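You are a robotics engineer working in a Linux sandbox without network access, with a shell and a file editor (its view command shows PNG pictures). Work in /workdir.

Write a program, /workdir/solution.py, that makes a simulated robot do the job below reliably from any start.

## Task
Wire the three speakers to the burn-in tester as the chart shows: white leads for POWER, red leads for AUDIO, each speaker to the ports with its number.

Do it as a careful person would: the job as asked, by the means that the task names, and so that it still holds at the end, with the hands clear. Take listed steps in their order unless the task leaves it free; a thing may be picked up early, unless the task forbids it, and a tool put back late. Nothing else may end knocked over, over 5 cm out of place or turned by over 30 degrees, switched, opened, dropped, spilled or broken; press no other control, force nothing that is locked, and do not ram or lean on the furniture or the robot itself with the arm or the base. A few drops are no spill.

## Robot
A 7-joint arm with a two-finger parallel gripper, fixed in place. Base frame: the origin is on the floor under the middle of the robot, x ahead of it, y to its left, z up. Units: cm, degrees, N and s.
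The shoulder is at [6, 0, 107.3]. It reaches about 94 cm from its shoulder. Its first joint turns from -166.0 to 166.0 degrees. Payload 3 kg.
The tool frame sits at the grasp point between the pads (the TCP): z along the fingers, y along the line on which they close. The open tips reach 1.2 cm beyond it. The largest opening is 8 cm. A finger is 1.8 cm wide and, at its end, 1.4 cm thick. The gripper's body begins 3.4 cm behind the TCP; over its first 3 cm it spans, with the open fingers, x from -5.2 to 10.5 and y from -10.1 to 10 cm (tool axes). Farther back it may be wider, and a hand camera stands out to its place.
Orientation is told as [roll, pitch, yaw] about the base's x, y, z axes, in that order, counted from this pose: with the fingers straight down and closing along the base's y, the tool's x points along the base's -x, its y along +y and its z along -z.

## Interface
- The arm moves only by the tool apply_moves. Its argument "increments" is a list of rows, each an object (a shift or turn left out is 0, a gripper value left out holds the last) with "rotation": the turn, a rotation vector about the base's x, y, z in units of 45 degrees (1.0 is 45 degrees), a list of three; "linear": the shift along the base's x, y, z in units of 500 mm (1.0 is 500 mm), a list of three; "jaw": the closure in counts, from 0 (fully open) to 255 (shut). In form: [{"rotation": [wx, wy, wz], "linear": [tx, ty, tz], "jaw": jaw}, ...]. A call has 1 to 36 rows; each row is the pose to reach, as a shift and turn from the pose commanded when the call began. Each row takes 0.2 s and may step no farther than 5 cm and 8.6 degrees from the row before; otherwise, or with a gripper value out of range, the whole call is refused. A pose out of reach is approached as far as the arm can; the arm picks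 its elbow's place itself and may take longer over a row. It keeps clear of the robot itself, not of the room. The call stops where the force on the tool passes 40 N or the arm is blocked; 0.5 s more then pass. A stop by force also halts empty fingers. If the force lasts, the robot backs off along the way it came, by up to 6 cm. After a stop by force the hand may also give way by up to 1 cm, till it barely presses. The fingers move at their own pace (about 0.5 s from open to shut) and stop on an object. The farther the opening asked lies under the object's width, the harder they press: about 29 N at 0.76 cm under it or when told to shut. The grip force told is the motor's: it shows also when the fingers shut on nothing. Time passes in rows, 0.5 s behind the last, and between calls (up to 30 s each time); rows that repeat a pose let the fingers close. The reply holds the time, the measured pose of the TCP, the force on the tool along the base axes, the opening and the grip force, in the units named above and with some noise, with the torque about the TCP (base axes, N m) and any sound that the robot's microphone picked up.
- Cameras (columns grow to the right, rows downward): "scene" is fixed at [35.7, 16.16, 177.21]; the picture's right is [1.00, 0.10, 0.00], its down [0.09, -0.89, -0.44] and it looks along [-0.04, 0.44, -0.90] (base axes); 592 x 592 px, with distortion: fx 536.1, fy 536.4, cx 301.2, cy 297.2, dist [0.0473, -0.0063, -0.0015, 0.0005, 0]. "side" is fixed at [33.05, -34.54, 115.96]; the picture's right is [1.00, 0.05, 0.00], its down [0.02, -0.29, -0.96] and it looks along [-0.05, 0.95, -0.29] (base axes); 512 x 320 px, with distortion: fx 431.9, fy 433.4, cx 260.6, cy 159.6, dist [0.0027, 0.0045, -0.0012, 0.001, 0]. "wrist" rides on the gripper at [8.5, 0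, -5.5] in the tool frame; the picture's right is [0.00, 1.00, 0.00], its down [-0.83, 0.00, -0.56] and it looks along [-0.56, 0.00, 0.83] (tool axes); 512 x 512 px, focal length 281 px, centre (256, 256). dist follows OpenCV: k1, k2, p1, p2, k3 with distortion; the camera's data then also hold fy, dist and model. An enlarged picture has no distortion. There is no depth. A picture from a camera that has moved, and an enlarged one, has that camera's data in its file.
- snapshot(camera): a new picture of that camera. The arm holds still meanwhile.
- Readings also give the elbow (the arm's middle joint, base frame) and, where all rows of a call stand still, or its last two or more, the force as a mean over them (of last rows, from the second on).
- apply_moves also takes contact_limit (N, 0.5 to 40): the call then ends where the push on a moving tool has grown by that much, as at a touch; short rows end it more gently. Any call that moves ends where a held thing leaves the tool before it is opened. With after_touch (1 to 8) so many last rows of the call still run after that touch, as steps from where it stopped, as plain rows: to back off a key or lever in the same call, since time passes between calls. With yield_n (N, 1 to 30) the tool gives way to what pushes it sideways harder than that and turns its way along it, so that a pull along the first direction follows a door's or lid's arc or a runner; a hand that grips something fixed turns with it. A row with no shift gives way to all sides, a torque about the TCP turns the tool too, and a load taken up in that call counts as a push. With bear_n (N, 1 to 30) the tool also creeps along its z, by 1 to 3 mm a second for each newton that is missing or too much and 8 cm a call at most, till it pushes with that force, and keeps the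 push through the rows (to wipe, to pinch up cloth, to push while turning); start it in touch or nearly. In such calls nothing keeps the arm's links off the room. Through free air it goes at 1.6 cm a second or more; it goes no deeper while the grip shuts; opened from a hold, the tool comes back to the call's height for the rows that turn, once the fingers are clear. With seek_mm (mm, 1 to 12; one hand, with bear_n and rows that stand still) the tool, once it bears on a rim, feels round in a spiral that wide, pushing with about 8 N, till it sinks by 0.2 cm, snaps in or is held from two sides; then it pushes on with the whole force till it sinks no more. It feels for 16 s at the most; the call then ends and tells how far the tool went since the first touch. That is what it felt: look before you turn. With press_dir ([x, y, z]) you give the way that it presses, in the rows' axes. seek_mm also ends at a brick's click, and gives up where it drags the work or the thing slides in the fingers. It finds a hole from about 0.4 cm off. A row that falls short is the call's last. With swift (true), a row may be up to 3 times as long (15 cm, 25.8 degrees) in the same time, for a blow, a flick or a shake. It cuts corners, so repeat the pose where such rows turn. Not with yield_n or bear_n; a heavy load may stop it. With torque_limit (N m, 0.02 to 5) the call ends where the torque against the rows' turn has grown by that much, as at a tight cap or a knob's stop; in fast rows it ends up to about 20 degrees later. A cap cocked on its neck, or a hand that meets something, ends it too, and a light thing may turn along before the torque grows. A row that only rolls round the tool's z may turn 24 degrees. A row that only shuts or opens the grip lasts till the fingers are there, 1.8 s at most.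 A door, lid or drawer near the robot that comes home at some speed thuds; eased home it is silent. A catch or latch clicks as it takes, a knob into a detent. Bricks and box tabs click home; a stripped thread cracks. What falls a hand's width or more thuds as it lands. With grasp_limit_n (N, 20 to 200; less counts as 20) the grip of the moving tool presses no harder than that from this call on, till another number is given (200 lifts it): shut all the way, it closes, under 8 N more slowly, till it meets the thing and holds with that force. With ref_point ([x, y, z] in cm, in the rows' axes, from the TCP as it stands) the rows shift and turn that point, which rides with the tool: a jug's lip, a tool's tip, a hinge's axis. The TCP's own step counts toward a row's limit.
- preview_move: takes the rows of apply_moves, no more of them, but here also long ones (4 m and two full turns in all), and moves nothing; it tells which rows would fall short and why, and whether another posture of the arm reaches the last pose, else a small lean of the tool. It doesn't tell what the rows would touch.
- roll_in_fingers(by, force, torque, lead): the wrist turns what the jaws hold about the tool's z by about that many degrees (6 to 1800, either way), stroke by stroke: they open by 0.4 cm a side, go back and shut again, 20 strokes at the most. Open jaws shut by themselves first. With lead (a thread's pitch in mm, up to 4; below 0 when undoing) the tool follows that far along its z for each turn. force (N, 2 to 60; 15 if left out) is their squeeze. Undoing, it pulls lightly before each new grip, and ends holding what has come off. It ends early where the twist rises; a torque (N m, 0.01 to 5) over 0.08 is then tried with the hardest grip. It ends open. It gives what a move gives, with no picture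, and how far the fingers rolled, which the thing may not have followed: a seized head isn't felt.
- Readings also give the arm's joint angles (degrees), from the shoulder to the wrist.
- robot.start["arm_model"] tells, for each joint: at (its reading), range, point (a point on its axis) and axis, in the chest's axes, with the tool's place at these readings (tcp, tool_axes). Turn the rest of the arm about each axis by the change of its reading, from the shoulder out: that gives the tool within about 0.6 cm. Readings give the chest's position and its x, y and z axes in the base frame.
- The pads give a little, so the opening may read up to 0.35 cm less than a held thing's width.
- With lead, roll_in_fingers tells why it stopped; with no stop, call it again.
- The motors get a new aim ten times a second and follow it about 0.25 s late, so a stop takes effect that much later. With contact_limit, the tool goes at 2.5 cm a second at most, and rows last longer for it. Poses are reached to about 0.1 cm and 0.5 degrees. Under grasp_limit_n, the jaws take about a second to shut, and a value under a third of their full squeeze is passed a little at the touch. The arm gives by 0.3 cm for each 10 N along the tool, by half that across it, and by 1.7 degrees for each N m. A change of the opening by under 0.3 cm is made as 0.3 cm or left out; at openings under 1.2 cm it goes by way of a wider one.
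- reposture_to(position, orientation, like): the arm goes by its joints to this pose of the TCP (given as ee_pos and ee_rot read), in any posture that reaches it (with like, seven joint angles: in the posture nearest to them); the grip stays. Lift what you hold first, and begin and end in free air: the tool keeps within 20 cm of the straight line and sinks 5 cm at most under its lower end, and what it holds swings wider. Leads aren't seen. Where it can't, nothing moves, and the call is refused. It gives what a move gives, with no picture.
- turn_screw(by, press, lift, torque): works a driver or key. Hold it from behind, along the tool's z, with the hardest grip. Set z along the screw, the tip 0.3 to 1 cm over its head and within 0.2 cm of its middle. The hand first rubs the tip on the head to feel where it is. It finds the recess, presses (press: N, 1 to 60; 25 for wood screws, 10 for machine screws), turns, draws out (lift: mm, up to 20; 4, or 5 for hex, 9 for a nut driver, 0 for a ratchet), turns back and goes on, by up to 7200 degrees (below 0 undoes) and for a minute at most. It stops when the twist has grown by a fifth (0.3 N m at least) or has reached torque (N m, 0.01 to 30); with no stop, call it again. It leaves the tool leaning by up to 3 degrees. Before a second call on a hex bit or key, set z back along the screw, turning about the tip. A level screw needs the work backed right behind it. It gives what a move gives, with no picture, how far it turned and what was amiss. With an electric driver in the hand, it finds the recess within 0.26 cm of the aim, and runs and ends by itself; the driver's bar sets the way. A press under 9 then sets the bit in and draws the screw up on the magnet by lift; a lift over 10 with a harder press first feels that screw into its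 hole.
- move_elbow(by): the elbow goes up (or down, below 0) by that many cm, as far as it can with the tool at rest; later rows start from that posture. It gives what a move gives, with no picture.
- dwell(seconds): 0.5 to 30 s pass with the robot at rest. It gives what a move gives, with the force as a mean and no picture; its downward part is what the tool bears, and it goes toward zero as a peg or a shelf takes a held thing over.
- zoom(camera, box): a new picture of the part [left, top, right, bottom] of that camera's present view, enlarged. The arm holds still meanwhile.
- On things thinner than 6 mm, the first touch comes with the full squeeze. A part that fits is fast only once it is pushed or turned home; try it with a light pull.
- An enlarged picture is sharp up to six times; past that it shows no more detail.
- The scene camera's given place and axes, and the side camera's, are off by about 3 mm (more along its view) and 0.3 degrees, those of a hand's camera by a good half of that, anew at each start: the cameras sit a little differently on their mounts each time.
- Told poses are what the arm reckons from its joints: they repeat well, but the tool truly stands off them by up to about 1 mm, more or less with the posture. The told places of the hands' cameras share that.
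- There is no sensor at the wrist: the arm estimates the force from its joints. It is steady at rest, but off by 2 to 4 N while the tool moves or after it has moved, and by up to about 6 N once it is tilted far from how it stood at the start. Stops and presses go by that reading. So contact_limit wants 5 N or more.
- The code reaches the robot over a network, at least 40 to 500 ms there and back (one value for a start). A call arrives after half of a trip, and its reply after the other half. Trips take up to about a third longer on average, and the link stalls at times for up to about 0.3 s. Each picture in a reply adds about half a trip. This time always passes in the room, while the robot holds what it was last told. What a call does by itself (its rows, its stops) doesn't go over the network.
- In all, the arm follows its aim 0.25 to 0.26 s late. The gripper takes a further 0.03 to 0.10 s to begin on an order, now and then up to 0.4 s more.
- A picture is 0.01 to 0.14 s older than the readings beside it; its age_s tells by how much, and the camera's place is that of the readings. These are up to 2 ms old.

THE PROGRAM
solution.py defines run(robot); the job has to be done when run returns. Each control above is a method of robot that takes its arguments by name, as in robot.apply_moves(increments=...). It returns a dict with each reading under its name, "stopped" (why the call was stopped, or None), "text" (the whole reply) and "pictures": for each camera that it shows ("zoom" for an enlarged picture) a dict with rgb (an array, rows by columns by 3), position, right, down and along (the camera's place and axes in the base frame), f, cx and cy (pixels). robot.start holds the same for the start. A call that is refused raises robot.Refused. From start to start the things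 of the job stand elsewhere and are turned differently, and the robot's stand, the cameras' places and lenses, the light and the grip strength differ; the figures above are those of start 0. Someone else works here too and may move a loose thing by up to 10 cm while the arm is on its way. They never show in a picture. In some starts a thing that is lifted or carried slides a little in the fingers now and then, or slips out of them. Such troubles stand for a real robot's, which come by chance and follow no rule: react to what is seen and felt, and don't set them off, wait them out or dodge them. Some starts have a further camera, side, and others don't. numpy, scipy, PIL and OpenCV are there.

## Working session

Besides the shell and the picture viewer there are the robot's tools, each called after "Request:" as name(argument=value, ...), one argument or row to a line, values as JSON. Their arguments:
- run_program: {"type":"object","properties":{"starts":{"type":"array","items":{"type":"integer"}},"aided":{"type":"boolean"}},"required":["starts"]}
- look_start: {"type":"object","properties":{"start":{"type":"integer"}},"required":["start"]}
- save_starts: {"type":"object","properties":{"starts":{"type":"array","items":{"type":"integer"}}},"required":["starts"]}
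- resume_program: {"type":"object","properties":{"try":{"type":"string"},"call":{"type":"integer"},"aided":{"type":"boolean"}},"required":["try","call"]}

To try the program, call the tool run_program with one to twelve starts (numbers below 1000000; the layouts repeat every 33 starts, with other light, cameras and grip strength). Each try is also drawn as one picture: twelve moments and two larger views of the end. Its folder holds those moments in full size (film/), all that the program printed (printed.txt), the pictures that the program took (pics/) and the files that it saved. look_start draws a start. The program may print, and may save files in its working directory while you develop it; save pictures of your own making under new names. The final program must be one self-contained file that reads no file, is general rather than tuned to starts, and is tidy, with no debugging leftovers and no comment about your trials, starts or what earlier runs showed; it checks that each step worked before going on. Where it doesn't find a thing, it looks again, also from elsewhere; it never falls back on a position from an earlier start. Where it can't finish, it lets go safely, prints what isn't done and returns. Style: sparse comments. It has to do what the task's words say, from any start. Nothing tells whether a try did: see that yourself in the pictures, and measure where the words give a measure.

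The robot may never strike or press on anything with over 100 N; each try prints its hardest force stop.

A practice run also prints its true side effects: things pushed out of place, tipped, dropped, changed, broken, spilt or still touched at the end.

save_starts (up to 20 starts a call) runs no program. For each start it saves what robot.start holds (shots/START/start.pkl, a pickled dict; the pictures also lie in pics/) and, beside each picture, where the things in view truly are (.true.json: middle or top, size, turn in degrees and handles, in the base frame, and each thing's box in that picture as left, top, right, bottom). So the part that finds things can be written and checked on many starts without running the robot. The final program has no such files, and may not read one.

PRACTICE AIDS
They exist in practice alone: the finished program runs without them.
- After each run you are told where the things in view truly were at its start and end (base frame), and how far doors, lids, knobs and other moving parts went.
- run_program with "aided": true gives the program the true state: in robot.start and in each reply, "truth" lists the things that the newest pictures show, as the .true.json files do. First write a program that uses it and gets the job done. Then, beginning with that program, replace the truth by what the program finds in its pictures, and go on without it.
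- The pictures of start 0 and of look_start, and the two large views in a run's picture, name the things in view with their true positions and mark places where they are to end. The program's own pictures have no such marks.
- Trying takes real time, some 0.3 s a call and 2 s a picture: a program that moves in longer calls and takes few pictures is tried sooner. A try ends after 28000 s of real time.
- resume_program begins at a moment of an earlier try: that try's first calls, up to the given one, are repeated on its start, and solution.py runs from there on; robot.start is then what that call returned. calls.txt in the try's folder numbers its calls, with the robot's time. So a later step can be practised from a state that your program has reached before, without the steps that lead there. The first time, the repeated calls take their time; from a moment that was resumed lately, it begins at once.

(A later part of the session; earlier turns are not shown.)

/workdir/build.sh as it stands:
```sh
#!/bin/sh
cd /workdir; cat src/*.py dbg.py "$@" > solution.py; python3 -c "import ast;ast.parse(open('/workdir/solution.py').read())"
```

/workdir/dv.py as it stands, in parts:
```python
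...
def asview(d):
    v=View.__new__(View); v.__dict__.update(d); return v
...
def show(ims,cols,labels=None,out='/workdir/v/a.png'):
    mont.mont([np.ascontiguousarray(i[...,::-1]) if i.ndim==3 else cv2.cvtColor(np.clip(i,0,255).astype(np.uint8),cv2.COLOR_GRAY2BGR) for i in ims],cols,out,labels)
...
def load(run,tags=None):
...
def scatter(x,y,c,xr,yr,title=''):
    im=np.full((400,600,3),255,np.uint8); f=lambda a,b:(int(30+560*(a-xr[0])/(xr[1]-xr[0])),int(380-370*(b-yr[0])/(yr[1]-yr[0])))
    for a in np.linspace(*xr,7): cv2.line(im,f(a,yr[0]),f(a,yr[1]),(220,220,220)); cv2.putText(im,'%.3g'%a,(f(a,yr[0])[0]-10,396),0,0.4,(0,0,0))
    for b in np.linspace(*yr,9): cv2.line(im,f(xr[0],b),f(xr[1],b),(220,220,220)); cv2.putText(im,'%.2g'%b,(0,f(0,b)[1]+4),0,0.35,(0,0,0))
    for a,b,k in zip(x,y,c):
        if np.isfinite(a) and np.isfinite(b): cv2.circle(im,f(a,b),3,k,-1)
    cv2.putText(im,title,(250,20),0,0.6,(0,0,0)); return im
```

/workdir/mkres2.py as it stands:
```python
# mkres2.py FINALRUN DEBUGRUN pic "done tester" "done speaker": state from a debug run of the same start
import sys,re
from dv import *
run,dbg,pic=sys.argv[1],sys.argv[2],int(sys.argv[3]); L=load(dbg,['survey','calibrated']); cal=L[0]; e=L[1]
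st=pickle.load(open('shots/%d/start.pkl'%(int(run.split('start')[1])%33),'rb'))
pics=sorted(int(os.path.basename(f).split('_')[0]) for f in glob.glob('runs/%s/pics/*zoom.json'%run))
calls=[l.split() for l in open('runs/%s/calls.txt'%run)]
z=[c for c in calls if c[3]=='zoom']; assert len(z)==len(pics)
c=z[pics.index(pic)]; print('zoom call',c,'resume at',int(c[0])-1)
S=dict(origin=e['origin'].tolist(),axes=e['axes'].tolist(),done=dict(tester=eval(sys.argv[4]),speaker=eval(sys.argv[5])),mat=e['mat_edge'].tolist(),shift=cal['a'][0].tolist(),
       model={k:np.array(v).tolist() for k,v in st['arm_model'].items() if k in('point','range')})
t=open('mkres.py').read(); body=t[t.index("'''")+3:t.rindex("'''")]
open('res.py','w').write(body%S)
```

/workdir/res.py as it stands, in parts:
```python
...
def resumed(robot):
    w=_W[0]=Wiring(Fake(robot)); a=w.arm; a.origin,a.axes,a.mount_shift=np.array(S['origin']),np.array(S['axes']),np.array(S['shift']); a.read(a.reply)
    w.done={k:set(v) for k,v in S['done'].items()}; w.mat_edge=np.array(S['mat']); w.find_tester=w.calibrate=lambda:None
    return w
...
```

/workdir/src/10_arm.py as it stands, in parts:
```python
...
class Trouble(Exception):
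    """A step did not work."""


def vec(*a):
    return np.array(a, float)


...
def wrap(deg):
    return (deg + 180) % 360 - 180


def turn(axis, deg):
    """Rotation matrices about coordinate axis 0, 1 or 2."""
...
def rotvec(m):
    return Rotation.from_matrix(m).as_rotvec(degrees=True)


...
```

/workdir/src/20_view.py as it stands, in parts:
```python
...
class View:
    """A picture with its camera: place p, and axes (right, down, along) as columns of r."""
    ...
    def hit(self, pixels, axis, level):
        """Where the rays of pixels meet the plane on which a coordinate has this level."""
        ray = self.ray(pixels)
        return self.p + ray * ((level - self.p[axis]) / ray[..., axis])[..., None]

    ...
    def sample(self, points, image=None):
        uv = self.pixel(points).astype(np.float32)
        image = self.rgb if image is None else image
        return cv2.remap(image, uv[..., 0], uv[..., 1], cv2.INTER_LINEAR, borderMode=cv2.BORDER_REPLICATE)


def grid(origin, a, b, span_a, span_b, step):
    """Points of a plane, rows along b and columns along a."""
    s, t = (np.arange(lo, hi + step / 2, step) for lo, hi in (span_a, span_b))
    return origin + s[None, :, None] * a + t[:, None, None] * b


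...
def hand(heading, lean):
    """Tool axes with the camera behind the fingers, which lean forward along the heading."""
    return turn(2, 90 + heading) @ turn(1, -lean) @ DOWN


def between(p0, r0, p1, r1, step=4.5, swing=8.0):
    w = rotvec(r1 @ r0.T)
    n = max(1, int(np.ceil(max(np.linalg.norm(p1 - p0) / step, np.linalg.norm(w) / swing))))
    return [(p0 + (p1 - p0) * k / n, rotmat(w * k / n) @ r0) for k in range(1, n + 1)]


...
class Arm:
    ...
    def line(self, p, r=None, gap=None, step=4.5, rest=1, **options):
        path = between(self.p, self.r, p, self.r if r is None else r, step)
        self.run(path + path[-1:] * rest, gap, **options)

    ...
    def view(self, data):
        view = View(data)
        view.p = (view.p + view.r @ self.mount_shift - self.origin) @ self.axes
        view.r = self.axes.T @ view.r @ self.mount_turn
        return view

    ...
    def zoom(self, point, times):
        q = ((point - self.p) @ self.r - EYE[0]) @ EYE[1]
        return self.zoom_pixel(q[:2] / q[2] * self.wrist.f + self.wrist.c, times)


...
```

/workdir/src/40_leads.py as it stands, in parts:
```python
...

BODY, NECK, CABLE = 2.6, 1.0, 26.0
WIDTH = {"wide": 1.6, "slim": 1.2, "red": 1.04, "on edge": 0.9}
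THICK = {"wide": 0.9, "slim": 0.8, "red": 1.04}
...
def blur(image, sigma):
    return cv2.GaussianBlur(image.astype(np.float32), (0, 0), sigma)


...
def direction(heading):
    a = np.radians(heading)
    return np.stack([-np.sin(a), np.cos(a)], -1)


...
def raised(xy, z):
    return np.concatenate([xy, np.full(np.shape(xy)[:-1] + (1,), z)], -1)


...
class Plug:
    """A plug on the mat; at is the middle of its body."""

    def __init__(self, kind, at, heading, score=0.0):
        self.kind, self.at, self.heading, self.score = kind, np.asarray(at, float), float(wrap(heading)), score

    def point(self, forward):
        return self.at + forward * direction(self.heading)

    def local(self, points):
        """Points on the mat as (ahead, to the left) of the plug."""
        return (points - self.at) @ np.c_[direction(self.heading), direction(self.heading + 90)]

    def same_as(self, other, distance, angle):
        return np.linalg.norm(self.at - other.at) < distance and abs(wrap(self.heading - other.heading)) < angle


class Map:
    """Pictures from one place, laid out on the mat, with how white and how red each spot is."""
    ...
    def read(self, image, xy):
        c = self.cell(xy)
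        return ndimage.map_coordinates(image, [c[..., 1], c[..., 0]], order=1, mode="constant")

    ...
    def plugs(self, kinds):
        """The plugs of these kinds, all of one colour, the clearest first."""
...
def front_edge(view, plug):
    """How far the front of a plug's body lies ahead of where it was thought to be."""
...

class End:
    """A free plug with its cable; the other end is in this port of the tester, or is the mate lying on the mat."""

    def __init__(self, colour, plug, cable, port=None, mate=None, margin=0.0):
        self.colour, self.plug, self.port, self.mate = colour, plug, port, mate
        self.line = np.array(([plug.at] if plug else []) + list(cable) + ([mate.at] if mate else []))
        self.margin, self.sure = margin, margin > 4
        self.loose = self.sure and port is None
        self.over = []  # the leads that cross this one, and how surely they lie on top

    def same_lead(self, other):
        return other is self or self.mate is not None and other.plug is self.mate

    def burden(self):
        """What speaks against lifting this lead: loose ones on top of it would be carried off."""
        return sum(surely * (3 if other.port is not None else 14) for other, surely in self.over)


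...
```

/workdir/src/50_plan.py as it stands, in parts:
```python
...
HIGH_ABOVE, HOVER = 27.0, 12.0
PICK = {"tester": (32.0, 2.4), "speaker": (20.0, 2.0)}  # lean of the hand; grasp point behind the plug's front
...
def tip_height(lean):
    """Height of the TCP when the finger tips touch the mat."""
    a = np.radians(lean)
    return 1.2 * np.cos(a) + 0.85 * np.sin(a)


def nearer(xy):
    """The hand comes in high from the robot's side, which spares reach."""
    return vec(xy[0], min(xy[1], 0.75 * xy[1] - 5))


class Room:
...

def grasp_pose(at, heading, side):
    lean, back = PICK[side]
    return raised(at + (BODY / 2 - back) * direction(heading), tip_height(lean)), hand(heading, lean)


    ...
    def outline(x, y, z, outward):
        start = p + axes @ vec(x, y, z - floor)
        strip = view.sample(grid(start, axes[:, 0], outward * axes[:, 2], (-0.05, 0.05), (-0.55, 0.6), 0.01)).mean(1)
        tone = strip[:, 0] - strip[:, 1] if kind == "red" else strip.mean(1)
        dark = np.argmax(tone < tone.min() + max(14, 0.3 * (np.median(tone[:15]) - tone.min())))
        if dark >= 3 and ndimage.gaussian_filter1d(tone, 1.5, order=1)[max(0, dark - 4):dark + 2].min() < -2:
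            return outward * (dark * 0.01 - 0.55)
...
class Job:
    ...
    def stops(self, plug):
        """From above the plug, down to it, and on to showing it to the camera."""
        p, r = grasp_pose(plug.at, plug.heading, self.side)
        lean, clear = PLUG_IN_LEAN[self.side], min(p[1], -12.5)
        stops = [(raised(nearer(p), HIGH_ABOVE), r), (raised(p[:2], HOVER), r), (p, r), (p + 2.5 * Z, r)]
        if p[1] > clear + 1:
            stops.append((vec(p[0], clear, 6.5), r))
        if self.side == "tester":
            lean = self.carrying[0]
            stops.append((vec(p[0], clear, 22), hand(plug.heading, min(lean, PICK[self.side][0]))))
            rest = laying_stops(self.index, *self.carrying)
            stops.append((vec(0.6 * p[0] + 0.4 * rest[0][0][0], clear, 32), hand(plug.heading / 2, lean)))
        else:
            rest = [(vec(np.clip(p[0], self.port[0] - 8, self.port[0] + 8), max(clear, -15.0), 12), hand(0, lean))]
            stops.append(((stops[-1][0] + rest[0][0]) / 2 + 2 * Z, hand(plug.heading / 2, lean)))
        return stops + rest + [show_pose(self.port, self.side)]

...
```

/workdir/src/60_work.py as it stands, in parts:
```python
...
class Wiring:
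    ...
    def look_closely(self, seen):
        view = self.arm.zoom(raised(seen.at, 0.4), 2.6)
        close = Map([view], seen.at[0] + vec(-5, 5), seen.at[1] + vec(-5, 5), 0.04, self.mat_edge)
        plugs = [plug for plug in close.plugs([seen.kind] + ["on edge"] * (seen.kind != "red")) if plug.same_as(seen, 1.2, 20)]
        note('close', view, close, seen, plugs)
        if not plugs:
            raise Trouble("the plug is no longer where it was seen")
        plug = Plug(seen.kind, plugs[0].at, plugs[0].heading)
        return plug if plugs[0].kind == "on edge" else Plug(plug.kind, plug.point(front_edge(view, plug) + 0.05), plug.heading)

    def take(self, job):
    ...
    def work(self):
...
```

```bash
cd /workdir && cat > t39.py <<'E'
import sys,glob,os
run=sys.argv[1]; calls=[l.split() for l in open('runs/%s/calls.txt'%run)]
pics=iter(sorted(int(os.path.basename(f).split('_')[0]) for f in glob.glob('runs/%s/pics/*zoom.json'%run)))
t=0;line=[];prev=''
for i,c in enumerate(calls):
    d=float(c[1])-t;t=float(c[1]);k=c[3][0]
    if k=='r' and [x[3] for x in calls[i+1:i+4]]==['zoom']*3: print(' '.join(line)[:230]); line=['[%s]'%c[0]]
    if k=='z':
        p=next(pics)
        if prev!='z': line.append('z%d'%p)
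    else: line.append(('R' if k=='r' else '')+'%.1f'%d)
    prev=k
print(' '.join(line)[:230])
E
python3 t39.py 053_start306
```

```text
R2.1 0.3 R2.4 1.7 z6 1.6 z9 2.1 z11 1.6 z14 1.6 z16 1.9
[16] R2.2 z20 R4.4 1.7 1.5 3.3 1.2 1.3 5.9 0.9 2.0 1.1 1.5 1.8
[33] R2.0 z41 R4.0 1.8 z50 1.7 3.2 1.1 1.4 5.7 z58 1.7 z60 1.4 1.2 1.1 1.2 1.2 1.1 1.2 1.1 1.1 1.1 1.2 1.1 1.1 1.1 1.2 1.1 1.1 1.2 1.1 1.2 1.1 1.3 2.4
[73] R3.0 z90 R4.6 1.7 1.6 3.5 1.1 1.3 6.0 0.9 2.0 1.3 1.6 1.8
[93] R3.0 z115 R3.3 1.7 z124 1.8 3.4 1.1 1.3 5.7 z131 1.6 z134 1.5 1.1 1.1 1.1 1.2 1.1 1.1 1.1 1.2 1.1 1.1 1.2 1.1 1.1 1.1 1.2 1.1 2.4
[129] R2.9 z156 R3.6 1.7 z165 1.7 3.2 1.1 1.4 6.3 z172 1.7 z174 1.4 1.2 1.1 1.1 1.2 1.1 1.1 1.2 1.1 1.1 1.2 1.1 1.1 1.1 1.2 1.3 2.4
[164] R2.6 z195 R4.8 1.8 1.5 3.4 1.1 1.4 5.1 0.9 2.0 1.1 1.5 1.8
[183] R2.5 z216 R3.4 1.8 z224 1.5 3.4 1.1 1.3 6.8 z231 1.5 7.4 0.9 1.9 1.4 1.5 1.7
[206] R4.0 z241 R7.4 1.7 z250 1.7 3.3 1.1 1.3 6.9 z256 1.4 6.9 1.0 1.9 1.4 1.5 1.7
[229] R3.5 z267 R6.3 1.8 z276 1.7 3.3 1.1 1.4 6.3 z283 1.4 7.5 0.9 2.0 1.1 1.5 1.7
[253] R4.1 z293 R5.2 1.7 1.6 3.3 1.1 1.3 4.7 1.0 1.9 1.3 1.6 1.7
[272] R2.7 z313 R6.9 1.8 z323 1.7 3.3 1.1 1.3 5.2 z329 1.5 6.8 1.0 1.9 1.1 1.5 1.8
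[296] R3.0 z339 R4.1 1.7 z347 1.7 3.2 1.1 1.4 6.3 z354 1.7 z356 1.5 1.1 1.1 1.2 1.1 1.1 1.1 1.2 1.1 1.2 1.1 1.1 1.2 1.1 1.1 1.2 1.1 1.1 1.1 1.2 1.5 2.5
[336] R2.4 z381 R2.7 1.8 z388 1.5 3.3 1.1 1.4 36.2 z395 1.5 6.8 0.9 1.9 1.4 1.5 1.7
[358] R3.3 z404 R3.0 1.8 z411 1.7 3.5 1.1 1.3 6.8 z418 1.6 z420 1.5 1.1 1.2 1.1 1.1 1.1 1.2 1.1 1.1 1.1 1.2 1.1 1.3 1.2 1.1 1.1 1.2 1.1 1.1 1.2 1.1 1.1 1.1 1.2 1.1 1.3 1.2 1.1 1.1 1.2 1.1 1.1 1.2 1.1 1.1 1.2 1.1 1.1 1.2 1.1 1.1 1.
[426] R2.5 z475 R5.0 1.8 1.6 3.5 1.1 1.3 6.5 1.0 1.9 1.3 1.5 1.8
[444] R3.5 z494 R5.7 1.8 z501 1.7 3.3 1.1 1.4 1.6 1.5 1.7
[460] R2.8 z510 R4.5 1.7 1.5 3.5 1.1 1.3 5.6 0.9 2.0 1.3 1.5 1.8
[478] R3.5 z529 R7.1 1.8 z536 1.5 3.5 1.1 1.4 6.7 z543 1.5 7.0 0.9 1.9 1.2 1.5 1.8
[500] R3.5 z552 R5.7 1.7 z559 1.7 3.3 1.1 1.4 6.3 z566 1.5 7.5 0.9 2.0 1.1 1.5 1.7
[522] R3.6 z575 R4.2 1.7 z582 1.5 3.5 1.1 1.3 7.2 z589 1.7 z591 1.4 1.2 1.1 1.1 1.3 1.1 1.2 1.1 1.1 1.1 1.2 1.3 1.1 1.1 1.2 1.1 1.1 1.2 1.1 1.1 1.2 1.1 1.1 1.4 1.1 1.1 1.1 1.2 1.1 1.1 1.1 1.2 1.1 1.1 1.4 1.1 1.1 1.2 1.1 1.1 1.1 1.
[619] R2.7 z675 R5.0 1.7 1.6 3.2 1.1 1.4 5.5 0.9 2.0 1.3 1.5 1.7
[637] R2.4 z693 R4.2 1.7 z700 1.5 3.3 1.1 1.3 6.8 z707 1.4 2.0 3.9 2.9 1.4 1.5 1.7
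[659] R2.9 z716 R4.8 1.7 z723 1.8 3.3 1.2 1.3 1.2 1.5 1.7
[675] R2.6 z732 R3.1 1.8 1.5 3.3 1.1 1.3 6.0 1.1 1.9 1.3 1.5 1.8
[693] R3.4 z751 R7.2 1.7 1.6 3.1 1.1 1.7 5.8 0.9 1.9 1.3 1.6 1.7
[715] R2.4 z774 R5.6 1.8 1.5 2.8 1.1 1.4 5.1 1.0 2.2 1.3 1.5 1.8
[732] R2.8 z791 R3.3 1.8 z799 1.7 3.1 1.1 1.3 6.4 z805 1.6 z807 1.4 1.1 1.2 1.1 1.1 1.2 1.1 1.1 1.2 1.1 1.1 1.1 1.2 1.1 1.1 1.2 1.1 1.1 1.2 1.1 1.8 2.3
[772] R3.0 z832 R4.2 1.8 1.5 3.3 1.1 1.4 8.0 0.9 1.9 1.4 1.5 1.8
[789] R2.3 z849 R3.6 1.7 z856 1.5 1.2 1.7
[800] R3.2 z861 R4.2 1.7 1.5 3.4 1.1 1.3 4.0 0.9 2.0 1.3 1.5 1.8
[817] R2.3 z878
[825] R2.5 z886 R6.6 1.7 1.8 3.2 1.1 1.4 1.7 1.5 1.8
[840] R4.1 z902
[845] R2.5 z907 R3.7 1.7 1.6 3.3 1.2 1.3 12.9 1.0 1.9 1.3 1.5 1.8
[863] R2.7 z925
[870] R3.3 z932 R2.4 1.7 1.5 3.5 1.1 1.3 2.2 1.4 1.1 1.3
[886] R2.3 z949
[892] R2.5 z955 R2.6 1.7 1.5 3.4 1.1 1.3 6.6 0.9 1.9 1.4 1.5 1.8
[910] R2.9 z973 R6.4 1.7 z980 1.5 3.4 1.1 1.4 1.1 1.5 1.7
[926] R2.7 z989 R2.8 1.7 z996 1.5 3.4 1.1 1.3 1.4 1.5 1.7
[942] R2.7 z1006
[948] R2.5 z1012 R5.6 1.7 1.5 3.4 1.1 1.4 5.1 1.0 1.9 1.3 1.6 1.7
[966] R2.2 z1030 R2.9 1.7 z1037 1.7 3.4 1.1 1.3 1.4 1.5 1.8
[982] R2.5 z1046 R2.7 1.8 z1053 1.7 3.2 1.1 1.7 1.4 1.5 1.8
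[998] R2.4 z1063 R4.3 1.7 1.5 3.5 1.2 1.3 6.4 0.9 1.9 1.3 1.6 1.7
[1016] R3.3 z1081 R6.1 1.8 z1088 1.7 3.4 1.2 1.3 1.3 1.6 1.7
[1032] R3.0 z1097 R6.8 1.7 1.6 3.4 1.1 1.6 1.3 1.5 1.7
[1047] R5.2 z1113 R3.8 2.3 1.2 1.7 1.2 1.3 1.7
[1063] R2.9 z1129 R5.2 1.7 z1136 1.7 3.2 1.1 1.5 6.1 z1142 1.8 z1144 1.4 1.2 1.1 1.2 1.1 1.1 1.1 1.2 1.1 1.1 1.2 1.3 1.2 1.1 1.1 1.1 1.2 1.1 1.1 1.2 1.1 1.1 1.4 1.1 1.1 1.2 1.1 1.1 1.2 1.1 1.1 1.2 1.3 1.1 1.2 1.1 1.1 1.1 1.2 1.1 1
[1139] R2.5 z1206 R2.8 1.8 z1213 1.7 3.2 1.1 1.4 14.6 z1219 1.4 z1221 1.4 1.2 1.1 1.1 1.2 1.1 1.1 1.1 1.2 1.1 1.1 1.2 1.1 1.1 1.2 1.3 2.1
[1173] R2.6 z1241 R2.6 1.7 z1248 1.9 3.4 1.1 1.4 3.3 z1254 1.5 z1256 1.5 1.1 1.1 1.2 1.1 1.1 1.1 1.2 1.1 1.1 1.2 1.1 1.1 1.1 1.2 1.3 1.9
[1207] R2.5 z1275 R2.7 1.7 z1282 1.7 3.5 1.1 1.3 4.2 z1288 1.4 z1290 1.4 1.2 1.1 1.1 1.1 1.2 1.1 1.1 1.1 1.2 1.3 1.2 1.1 1.1 1.3 2.2
[1240] R2.4 z1308 R3.8 1.8 1.5 3.2 1.1 1.4 8.3 0.9 2.0 1.1 1.5 1.8
[1258] R2.4 z1327 R3.3 1.7 z1334 1.7 3.3 1.1 1.4 12.2 z1340 1.4 z1342 1.5 1.1 1.2 1.1 1.1 1.2 1.1 1.1 1.2 1.1 1.1 1.2 1.1 1.1 1.2 1.1 1.1 1.2 1.1 1.1 2.0 2.1
[1297] R2.5 z1366 R3.4 1.8 z1372 1.7 3.3 1.1 1.3 3.8 z1379 1.4 z1381 1.5 1.1 1.2 1.1 1.1 1.1 1.2 1.1 1.1 1.1 1.2 1.1 1.1 1.2 1.1 1.2 1.1 1.1 1.2 1.1 1.1 1.8 2.1
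[1336] R2.4 z1406 R5.4 1.8 z1411 1.7 3.2 1.1 1.3 4.2 z1417 1.5 z1419 1.4 1.2 1.1 1.1 1.1 1.2 1.1 1.1 1.1 1.2 1.1 1.1 1.1 1.2 1.1 1.1 1.2 1.1 1.1 1.2 1.7 2.2
[1373] R1.6 z1443 R1.8 1.7 z1457 1.9
```

```bash
cd /workdir && python3 mkres2.py 053_start301 054_start301 1005 "[0,1,2,3,4,5]" "[0,2,3,4,5]" && cp res.py res301.py && cat >> res.py <<'E'
def run(robot):
    w=resumed(robot); a=w.arm
    def shot(tag):
        print(tag,a.p,rotvec(a.r@hand(0,0).T),a.width,a.force,a.stopped and a.stopped[:60])
        robot.zoom(camera='side',box=[100,60,400,300]); robot.snapshot(camera='wrist')
    shot('start')
    a.line(raised(a.p[:2],HOVER),contact_limit=10); shot('hover')
    a.line(raised(nearer(a.p),HIGH_ABOVE),contact_limit=10); shot('high')
E
./build.sh res.py
```

```text
zoom call ['945', '1432.9', 's', 'zoom'] resume at 944
```

Request:
resume_program(
  try="053_start301",
  call=966,
)

```text
start 301: the program ran to its end; ended at 1470 s after 9 calls; force stops 1, the hardest at 103 N; side effects: audio lead is still touched; picture: runs/056_start301/film.png
truly, at the start (base frame, cm): white power lead middle [5.4, 61.7, 74.2]; wide white plug middle [-4.9, 72.8, 74.4], turned 43.0 degrees; slim white plug middle [15.5, 50.7, 74.4], turned -137.0 degrees; red audio lead middle [33.0, 37.7, 74.2]; red plug middle [23.0, 49.4, 74.5], turned 40.0 degrees; red plug middle [42.9, 25.9, 74.5], turned -140.0 degrees; white power lead middle [8.6, 65.1, 74.2]; wide white plug middle [-2.5, 75.4, 74.4], turned 47.0 degrees; slim white plug middle [19.6, 54.8, 74.4], turned -133.0 degrees; red audio lead middle [50.3, 39.2, 74.2]; red plug middle [42.0, 52.2, 74.5], turned 32.0 degrees; red plug middle [58.5, 26.1, 74.5], turned -148.0 degrees; white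 power lead middle [18.8, 66.9, 74.2]; wide white plug middle [5.2, 73.6, 74.4], turned 64.0 degrees; slim white plug middle [32.3, 60.2, 74.4], turned -116.0 degrees; red audio lead middle [42.3, 38.0, 74.2]
truly, at the end (base frame, cm): white power lead middle [34.3, 54.7, 79.0]; wide white plug middle [32.0, 64.2, 76.9], turned -41.0 degrees; slim white plug middle [41.2, 54.9, 83.9], turned -45.0 degrees; red audio lead middle [33.9, 54.1, 84.4]; red plug middle [40.9, 55.8, 77.0], turned -46.0 degrees; red plug middle [36.3, 60.4, 83.9], turned -45.0 degrees; white power lead middle [26.2, 58.4, 76.0]; wide white plug middle [28.7, 67.6, 77.0], turned -47.0 degrees; slim white plug middle [33.3, 59.8, 74.9], turned -18.0 degrees; red audio lead middle [28.5, 59.0, 79.3]; red plug middle [28.4, 68.4, 83.8], turned -45.0 degrees; red plug middle [37.7, 59.0, 77.0], turned 135.0 degrees; white power lead middle [19.8, 65.1, 79.0]; wide white plug middle [25.5, 70.9, 76.9], turned -44.0 degrees; slim white plug middle [25.4, 70.8, 83.8], turned -46.0 degrees; red audio lead middle [38.2, 46.6, 79.4]
start [ 1.75 -7.09  1.85] [30.37  3.51 13.19] 1.76 [ 1.28 -3.25  1.9 ] None
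hover [ 1.77 -7.3   6.32] [29.08  3.33 13.12] 1.81 [ 4.81  1.98 -2.3 ] stopped in row 2: the force on the tool changed by as much a
high [ 1.63 -8.66 15.28] [29.25  3.6  13.37] 1.76 [ 0.35  1.77 -3.6 ] stopped in row 3: the force on the tool changed by as much a
```

```bash
cd /workdir; ls runs/056_start301/pics | grep png; cat runs/056_start301/calls.txt | tail -10; python3 - <<'E'
from dv import *
fs=sorted(glob.glob('runs/056_start301/pics/*.png'),key=lambda f:int(os.path.basename(f).split('_')[0]))[-6:]
ims=[cv2.resize(cv2.imread(f)[...,::-1],(560,480)) for f in fs]; ims=ims[::2]+ims[1::2]
show(ims,3)
E
```

```text
1030_wrist.png
1031_zoom.png
1032_wrist.png
1034_zoom.png
1035_wrist.png
1037_zoom.png
1038_wrist.png
966 1458.9 s apply_moves
967 1459.1 s snapshot
968 1459.5 s zoom
969 1459.9 s snapshot
970 1463.2 s apply_moves
971 1463.4 s zoom
972 1463.8 s snapshot
973 1468.7 s apply_moves
974 1468.9 s zoom
975 1469.4 s snapshot
```

View /workdir/v/a.png

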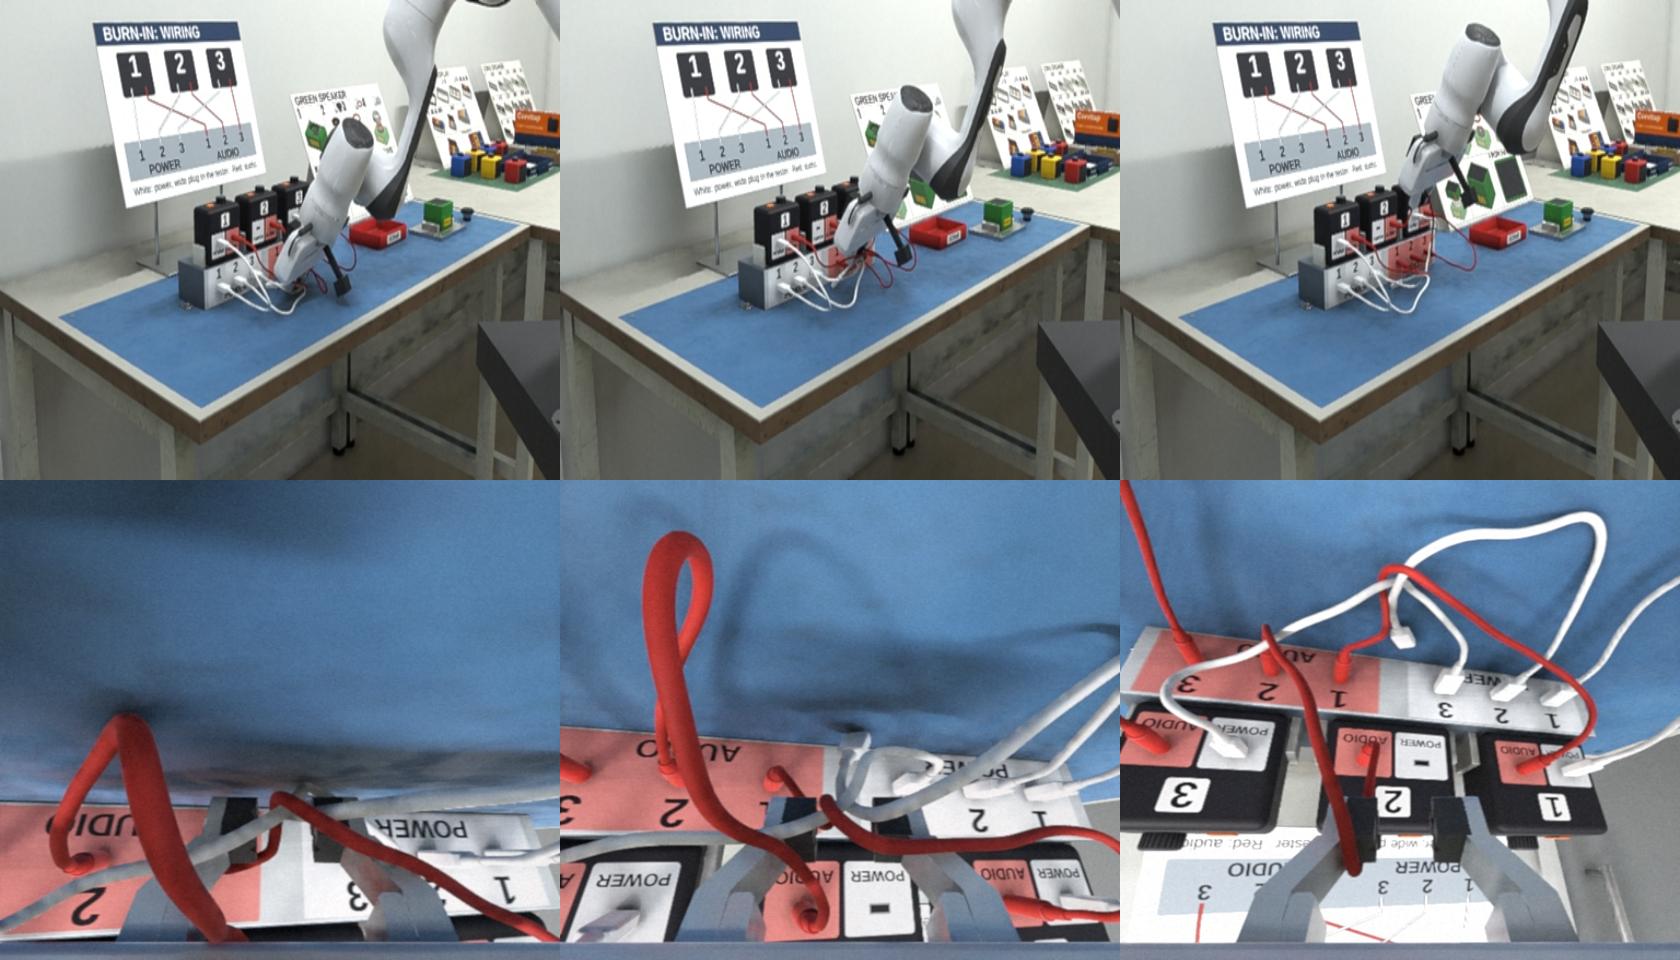

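```bash
cd /workdir && sed -i 's/\[:230\]/[:int(sys.argv[2]) if len(sys.argv)>2 else 230]/g' t39.py && python3 t39.py 053_start301 600 | sed -n '15,34p'; cat runs/056_start301/printed.txt | head -3; ls runs/056_start301
```

```text
[487] R3.0 z535 R3.1 1.7 z540 1.7 3.4 1.2 1.3 4.3 z546 1.4 z548 1.4 1.2 1.1 1.1 1.2 1.1 1.1 1.1 1.2 1.1 1.2 1.1 1.2 1.1 1.1 1.2 1.1 1.3 1.4 1.3 1.1 1.1 1.2 1.2 1.2 1.2 1.2 1.1 1.1 1.2 1.1 1.1 1.1 1.2 1.3 3.2 0.9 2.0 1.3 1.5 1.7
[543] R2.9 z593 R3.2 1.7 z598 1.7 3.3 1.2 1.3 1.3 1.5 1.8
[557] R2.4 z607 R4.0 1.7 1.5 3.5 1.1 1.4 10.6 0.9 2.0 1.3 1.5 1.8
[573] R6.1 z624 R3.5 2.0 1.5 3.2 1.2 1.4 7.3 1.0 1.9 1.3 1.6 1.7
[589] R3.4 z641 R3.9 1.8 z646 1.7 3.2 1.1 1.5 4.1 z652 1.4 z654 1.5 1.1 1.2 1.1 1.2 1.1 1.1 1.1 1.2 1.1 1.1 1.2 1.1 1.2 1.3 1.4 1.1 1.2 1.1 1.1 1.2 1.1 1.2 1.1 1.1 1.1 1.2 1.1 1.2 1.1 1.4 3.1 1.0 1.9 1.3 1.6 1.8
[641] R2.2 z694 R4.7 1.8 1.5 3.2 1.2 1.3 9.0 0.9 1.9 1.4 1.5 1.7
[657] R4.1 z711 R3.7 1.7 z716 1.7 3.4 1.1 1.3 14.6 z722 1.5 z724 1.5 1.1 1.1 1.2 1.1 1.1 1.2 1.1 1.1 1.1 1.2 1.1 1.1 1.2 1.1 1.1 1.2 1.1 1.2 1.1 1.3 2.2
[694] R2.9 z749
[698] R3.3 z753 R3.2 1.7 1.4 1.8 1.4 1.9
[716] R3.2 z771
[720] R3.0 z776 R3.6 1.8 1.5 3.3 1.2 1.5 1.3 1.6 1.7
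[741] R2.5 z797 R4.5 1.7 1.5 3.2 1.1 1.8 9.8 0.9 1.9 1.3 1.6 1.7
[757] R3.9 z814 R3.9 1.8 z819 1.7 3.1 1.1 1.4 1.3 1.6 1.7
[771] R4.1 z828 R4.4 1.8 1.5 3.1 1.1 1.3 7.0 1.1 1.9 1.4 1.5 1.7
[787] R2.5 z844 R3.8 1.7 z850 1.7 3.4 1.1 1.3 1.4 1.5 1.7
[801] R4.3 z859 R4.3 1.8 1.5 3.5 1.1 1.4 7.6 1.3 2.6 1.3 1.2 1.3
[817] R2.4 z875 R4.5 1.7 z880 1.9 3.2 1.1 1.3 1.4 1.5 1.7
[831] R3.9 z890 R7.2 1.7 1.6 3.2 1.1 1.3 12.3 0.9 1.9 1.2 1.6 1.7
[847] R2.3 z906 R4.3 1.7 z911 1.7 3.4 1.1 1.4 5.4 z918 1.4 z920 1.6 1.1 1.1 1.1 1.2 1.2 1.1 1.2 1.1 1.4 1.1 1.1 1.2 1.1 1.2 1.1 1.1 1.1 1.4 1.1 1.1 1.2 1.1 1.1 1.1 1.2 1.1 1.1 1.4 1.1 1.1 1.2 1.1 1.1 1.2 1.1 1.2 1.1 1.3 1.1 1.2 1.1 1.1 1.2 1.1 1.1 1.1 1.2 1.3 1.1 1.1 1.2 1.1 1.1 1.2 1.1 1.1 1.4 1.1 1.2 1.1 1.1 1.2 1.3 1.1 1.1 1.2 1.1 1.1 1.1 1.2 1.1 1.1 1.2 1.1 1.6 1.4 1.3 1.2 1.3 1.1 1.8
[944] R3.3 z1005
start [ 1.75 -7.09  1.85] [30.37  3.51 13.19] 1.76 [ 1.28 -3.25  1.9 ] None
hover [ 1.77 -7.3   6.32] [29.08  3.33 13.12] 1.81 [ 4.81  1.98 -2.3 ] stopped in row 2: the force on the tool changed by as much a
high [ 1.63 -8.66 15.28] [29.25  3.6  13.37] 1.76 [ 0.35  1.77 -3.6 ] stopped in row 3: the force on the tool changed by as much a
calls.txt
film
film.png
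pics
printed.txt
solution.py
```

```bash
cd /workdir && cat > t40.py <<'E'
from dv import *
R=pickle.load(open('pitch.pkl','rb'))
def body_ends(view, plug):
    ahead, left = (np.r_[direction(plug.heading + a), 0] for a in (0, 90))
    half = WIDTH[plug.kind] / 2
    rgb = view.sample(grid(np.r_[plug.at, 0], left, ahead, (-half - 0.4, half + 0.4), (-2.4, 3.6), 0.02)) + 1.0
    warmth = blur(rgb[..., 0] / rgb[..., 2], 1)
    mat, body = np.percentile(warmth[:, [0, -1]], 30), np.median(warmth[120:170, 30:-30])
    narrow = np.nonzero((warmth > (mat + body) / 2).sum(1) * 0.02 < 2 * half - 0.18)[0] * 0.02 - 2.4
    return narrow[narrow < 0.4].max(initial=-2.4), narrow[narrow > 0.4].min(initial=3.6)
def lie(view,plug,fe):
    eye,h=plug.local(view.p[:2])[0],view.p[2]; T=THICK[plug.kind]-0.03
    rear,front=body_ends(view,plug)
    fb=eye+(BODY/2+fe-eye)*h/(h-T)
    f=min(fb,front+0.1)
    th=np.radians(np.arange(-15,45.,0.25)); up=np.maximum(0,-BODY*np.sin(th))
    s=eye+(f-eye)*(1-(up+T*np.cos(th))/h)-T*np.sin(th)
    miss=eye+(rear-eye)*(1-(up+BODY*np.sin(th))/h)-(s-BODY*np.cos(th))
    i=np.abs(miss).argmin(); return np.degrees(th[i]),front-fb
for r in R:
    v=asview(r['view']); p=Plug(r['kind'],*r['plug']); r['th'],r['df']=lie(v,p,r['fe'])
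ims=[]
for k in('wide','slim'):
    S=[r for r in R if r['kind']==k and r['ih']]
    print(k,len(S),'th',np.percentile([r['th'] for r in S],[0,1,5,25,50,75,90,95,99,100]),'df',np.percentile([r['df'] for r in S],[0,1,5,10,25,50,75,90,95,99,100]),'rear None',sum(r['ih'][1] is None for r in S))
    c=[(255,0,0) if r['retry']>1 or r['pu']!=['home'] else (255,160,0) if r['retry'] else (0,0,255) for r in S]
    ims+=[scatter([r['df'] for r in S],[r['ih'][0] for r in S],c,(-0.9,0.3),(-0.4,0.4),k+' df/front'),scatter([r['th'] for r in S],[r['ih'][k=='wide'] or 0 for r in S],c,(-6,18),(-0.4,0.4),k+' th')]
show(ims,2)
E
python3 t40.py
```

```text
wide 219 th [-15.    -7.     5.     6.75   7.5    8.75  10.    11.25  12.25  14.75] df [-0.03 -0.02 -0.01 -0.    0.    0.01  0.03  0.69  1.48  1.72  1.78] rear None 0
slim 219 th [-15.    -0.68   3.2    7.     7.5    8.     8.75   9.02  12.95  18.25] df [-0.47 -0.46 -0.01 -0.    0.01  0.02  0.03  0.04  0.46  1.84  1.91] rear None 161
```

View /workdir/v/a.png

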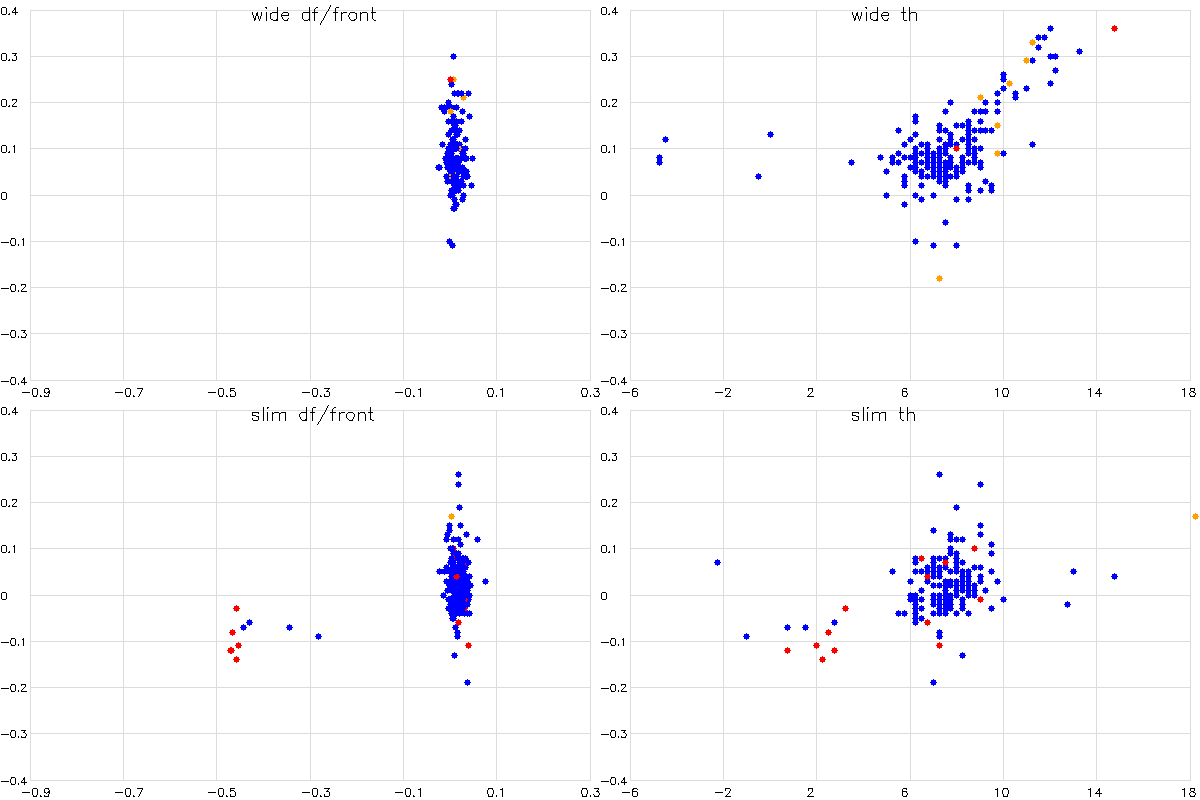

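```bash
cd /workdir && cat ed.py && cat > e23.py <<'E'
from ed import *
L,P,W,V,A='src/40_leads.py','src/50_plan.py','src/60_work.py','src/20_view.py','src/10_arm.py'
def rep(f,a,b):
    s=open(f).read(); assert s.count(a)==1,(s.count(a),a); open(f,'w').write(s.replace(a,b))
rep(A,'''    """A step did not work."""
''','''    """A step did not work."""


class Caught(Exception):
    """The hand cannot get free of a lead."""
''')
rep(V,'''def between(''','''def lean_of(r):
    return np.degrees(np.arccos(min(1, -r[2, 2])))


def between(''')
rep(L,'''at is the middle of its body."""

    def __init__(self, kind, at, heading, score=0.0):
        self.kind, self.at, self.heading, self.score = kind, np.asarray(at, float), float(wrap(heading)), score
''','''at is the middle of its body, dip is how far a bend in the cable tips it on its nose."""

    def __init__(self, kind, at, heading, score=0.0, dip=0.0):
        self.kind, self.at, self.heading, self.score, self.dip = kind, np.asarray(at, float), float(wrap(heading)), score, dip
''')
rep(L,'''class End:''','''def body_ends(view, plug):
    """Where the outline of a white plug narrows to its neck and to its tip, as seen against the mat."""
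    ahead, left = (np.r_[direction(plug.heading + a), 0] for a in (0, 90))
    half = WIDTH[plug.kind] / 2
    rgb = view.sample(grid(raised(plug.at, 0), left, ahead, (-half - 0.4, half + 0.4), (-2.4, 3.6), 0.02)) + 1.0
    warmth = blur(rgb[..., 0] / rgb[..., 2], 1)
    mat, body = np.percentile(warmth[:, [0, -1]], 30), np.median(warmth[120:170, 30:-30])
    narrow = np.nonzero((warmth > (mat + body) / 2).sum(1) * 0.02 < 2 * half - 0.18)[0] * 0.02 - 2.4
    return narrow[narrow < 0.4].max(initial=-2.4), narrow[narrow > 0.4].min(initial=3.6)


def refined(view, plug):
    """The plug with its exact place along its heading, and its dip, which shortens its outline."""
    nose, dip = BODY / 2 + front_edge(view, plug), 0.0
    if plug.kind != "red":
        eye, height, top = plug.local(view.p[:2])[0], view.p[2], THICK[plug.kind] - 0.03
        rear, front = body_ends(view, plug)
        front = min(front, eye + (nose - eye) * height / (height - top))  # a bright tip can pass for the body
        dips = np.radians(np.r_[0, 3:21])
        noses = eye + (front - eye) * (1 - top * np.cos(dips) / height) - top * np.sin(dips)
        tails = eye + (rear - CORNER - eye) * (1 - BODY * np.sin(dips) / height)
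        best = np.abs(noses - tails - BODY * np.cos(dips)).argmin()
        nose, dip = noses[best], np.degrees(dips[best])
    return Plug(plug.kind, plug.point(nose - BODY / 2 + 0.05), plug.heading, dip=dip)


class End:''')
rep(L,'BODY, NECK, CABLE = 2.6, 1.0, 26.0','BODY, NECK, CABLE, CORNER = 2.6, 1.0, 26.0, 0.23')
rep(P,'''def grasp_pose(at, heading, side):
    lean, back = PICK[side]
    return raised(at + (BODY / 2 - back) * direction(heading), tip_height(lean)), hand(heading, lean)
''','''def grasp_pose(at, heading, side, dip=0.0):
    lean, back = PICK[side]
    nose = raised(at + BODY / 2 * direction(heading), 0)
    return nose + turn(2, heading) @ turn(0, -dip) @ vec(0, -back, tip_height(lean)), hand(heading, lean - dip)
''')
rep(P,'grasp_pose(plug.at, plug.heading, self.side)','grasp_pose(plug.at, plug.heading, self.side, plug.dip)')
rep(W,'''        return plug if plugs[0].kind == "on edge" else Plug(plug.kind, plug.point(front_edge(view, plug) + 0.05), plug.heading)
''','''        return plug if plugs[0].kind == "on edge" else refined(view, plug)
''')
E
python3 e23.py && cat > t41.py <<'E'
from dv import *
R=pickle.load(open('pitch.pkl','rb'))
for k in('wide','slim'):
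    S=[(r,refined(asview(r['view']),Plug(r['kind'],*r['plug']))) for r in R if r['kind']==k and r['ih']]
    print(k,np.unique([round(p.dip) for r,p in S],return_counts=True))
    print(' shift',np.percentile([Plug(r['kind'],*r['plug']).local(p.at)[0]-r['fe']-0.05 for r,p in S if p.dip==0],[0,1,5,10,50,90,100]))
    print([(round(p.dip),round(float(r['ih'][1] or 0),2)) for r,p in S if p.dip>0])
for run,dbg,kind,ids in (('053_start306','054_start306','wide',(224,250,276,323,388,411,536,559,582,700,1136)),('053_start301','054_start301','slim',(498,540,646,911))):
    e=load(dbg,['survey'])[0]; sh=load(dbg,['calibrated'])[0]['a'][0]
    for i in ids:
        d=json.load(open('runs/%s/pics/%03d_zoom.json'%(run,i))); d['rgb']=cv2.imread('runs/%s/pics/%03d_zoom.png'%(run,i))[...,::-1].copy()
        v=View(d); v.p=(v.p+v.r@sh-e['origin'])@e['axes']; v.r=e['axes'].T@v.r
        at=v.hit(vec(256,256),2,0.4)[:2]; m=Map([v],at[0]+vec(-5,5),at[1]+vec(-5,5),0.04,e['mat_edge'])
        pl=[p for p in m.plugs([kind,'on edge']) if np.linalg.norm(p.at-at)<1.5][0]; q=Plug(kind,pl.at,pl.heading); p=refined(v,q)
        print(i,pl.kind,round(p.dip),q.local(p.at),round(front_edge(v,q),2))
E
python3 t41.py
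```

```text
def sub(path,old,new,count=1):
    path='/workdir/src/'+path; s=open(path).read(); assert old in s,(path,old[:60]); open(path,'w').write(s.replace(old,new,count))
def cut(path,a,b,new):
    path='/workdir/src/'+path; s=open(path).read(); i=s.index(a); j=s.index(b,i) if b else len(s); open(path,'w').write(s[:i]+new+s[j:])
wide (array([0, 3, 4, 5, 6, 8]), array([198,   7,   6,   5,   2,   1]))
 shift [-0.02 -0.01 -0.   -0.   -0.    0.    0.  ]
[(3, 0.24), (5, 0.36), (3, 0.23), (3, 0.25), (5, 0.34), (4, 0.32), (4, 0.33), (4, 0.29), (4, 0.11), (5, 0.3), (5, 0.3), (3, 0.21), (6, 0.24), (3, 0.24), (4, 0.29), (3, 0.23), (4, 0.34), (3, 0.22), (5, 0.27), (8, 0.36), (6, 0.31)]
slim (array([ 0,  4,  7, 11]), array([215,   2,   1,   1]))
 shift [-0.44 -0.44 -0.02 -0.   -0.    0.    0.  ]
[(11, 0.0), (4, 0.25), (7, 0.0), (4, 0.0)]
224 wide 8 [-0.68  0.  ] -0.62
250 wide 12 [-0.61  0.  ] -0.5
276 wide 12 [-0.73  0.  ] -0.62
323 wide 11 [-0.32 -0.  ] -0.22
388 wide 14 [-0.66  0.  ] -0.52
411 wide 15 [-0.68 -0.  ] -0.54
536 wide 9 [-0.72 -0.  ] -0.64
559 wide 15 [-0.66  0.  ] -0.52
582 wide 16 [-0.66 -0.  ] -0.5
700 wide 15 [-0.68  0.  ] -0.54
1136 wide 0 [-0.37 -0.  ] -0.42
498 slim 0 [-0.03 -0.  ] -0.08
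540 slim 0 [-0.15 -0.  ] -0.2
646 slim 0 [-0.27  0.  ] 0.12
911 slim 15 [-0.45 -0.  ] -0.32
```

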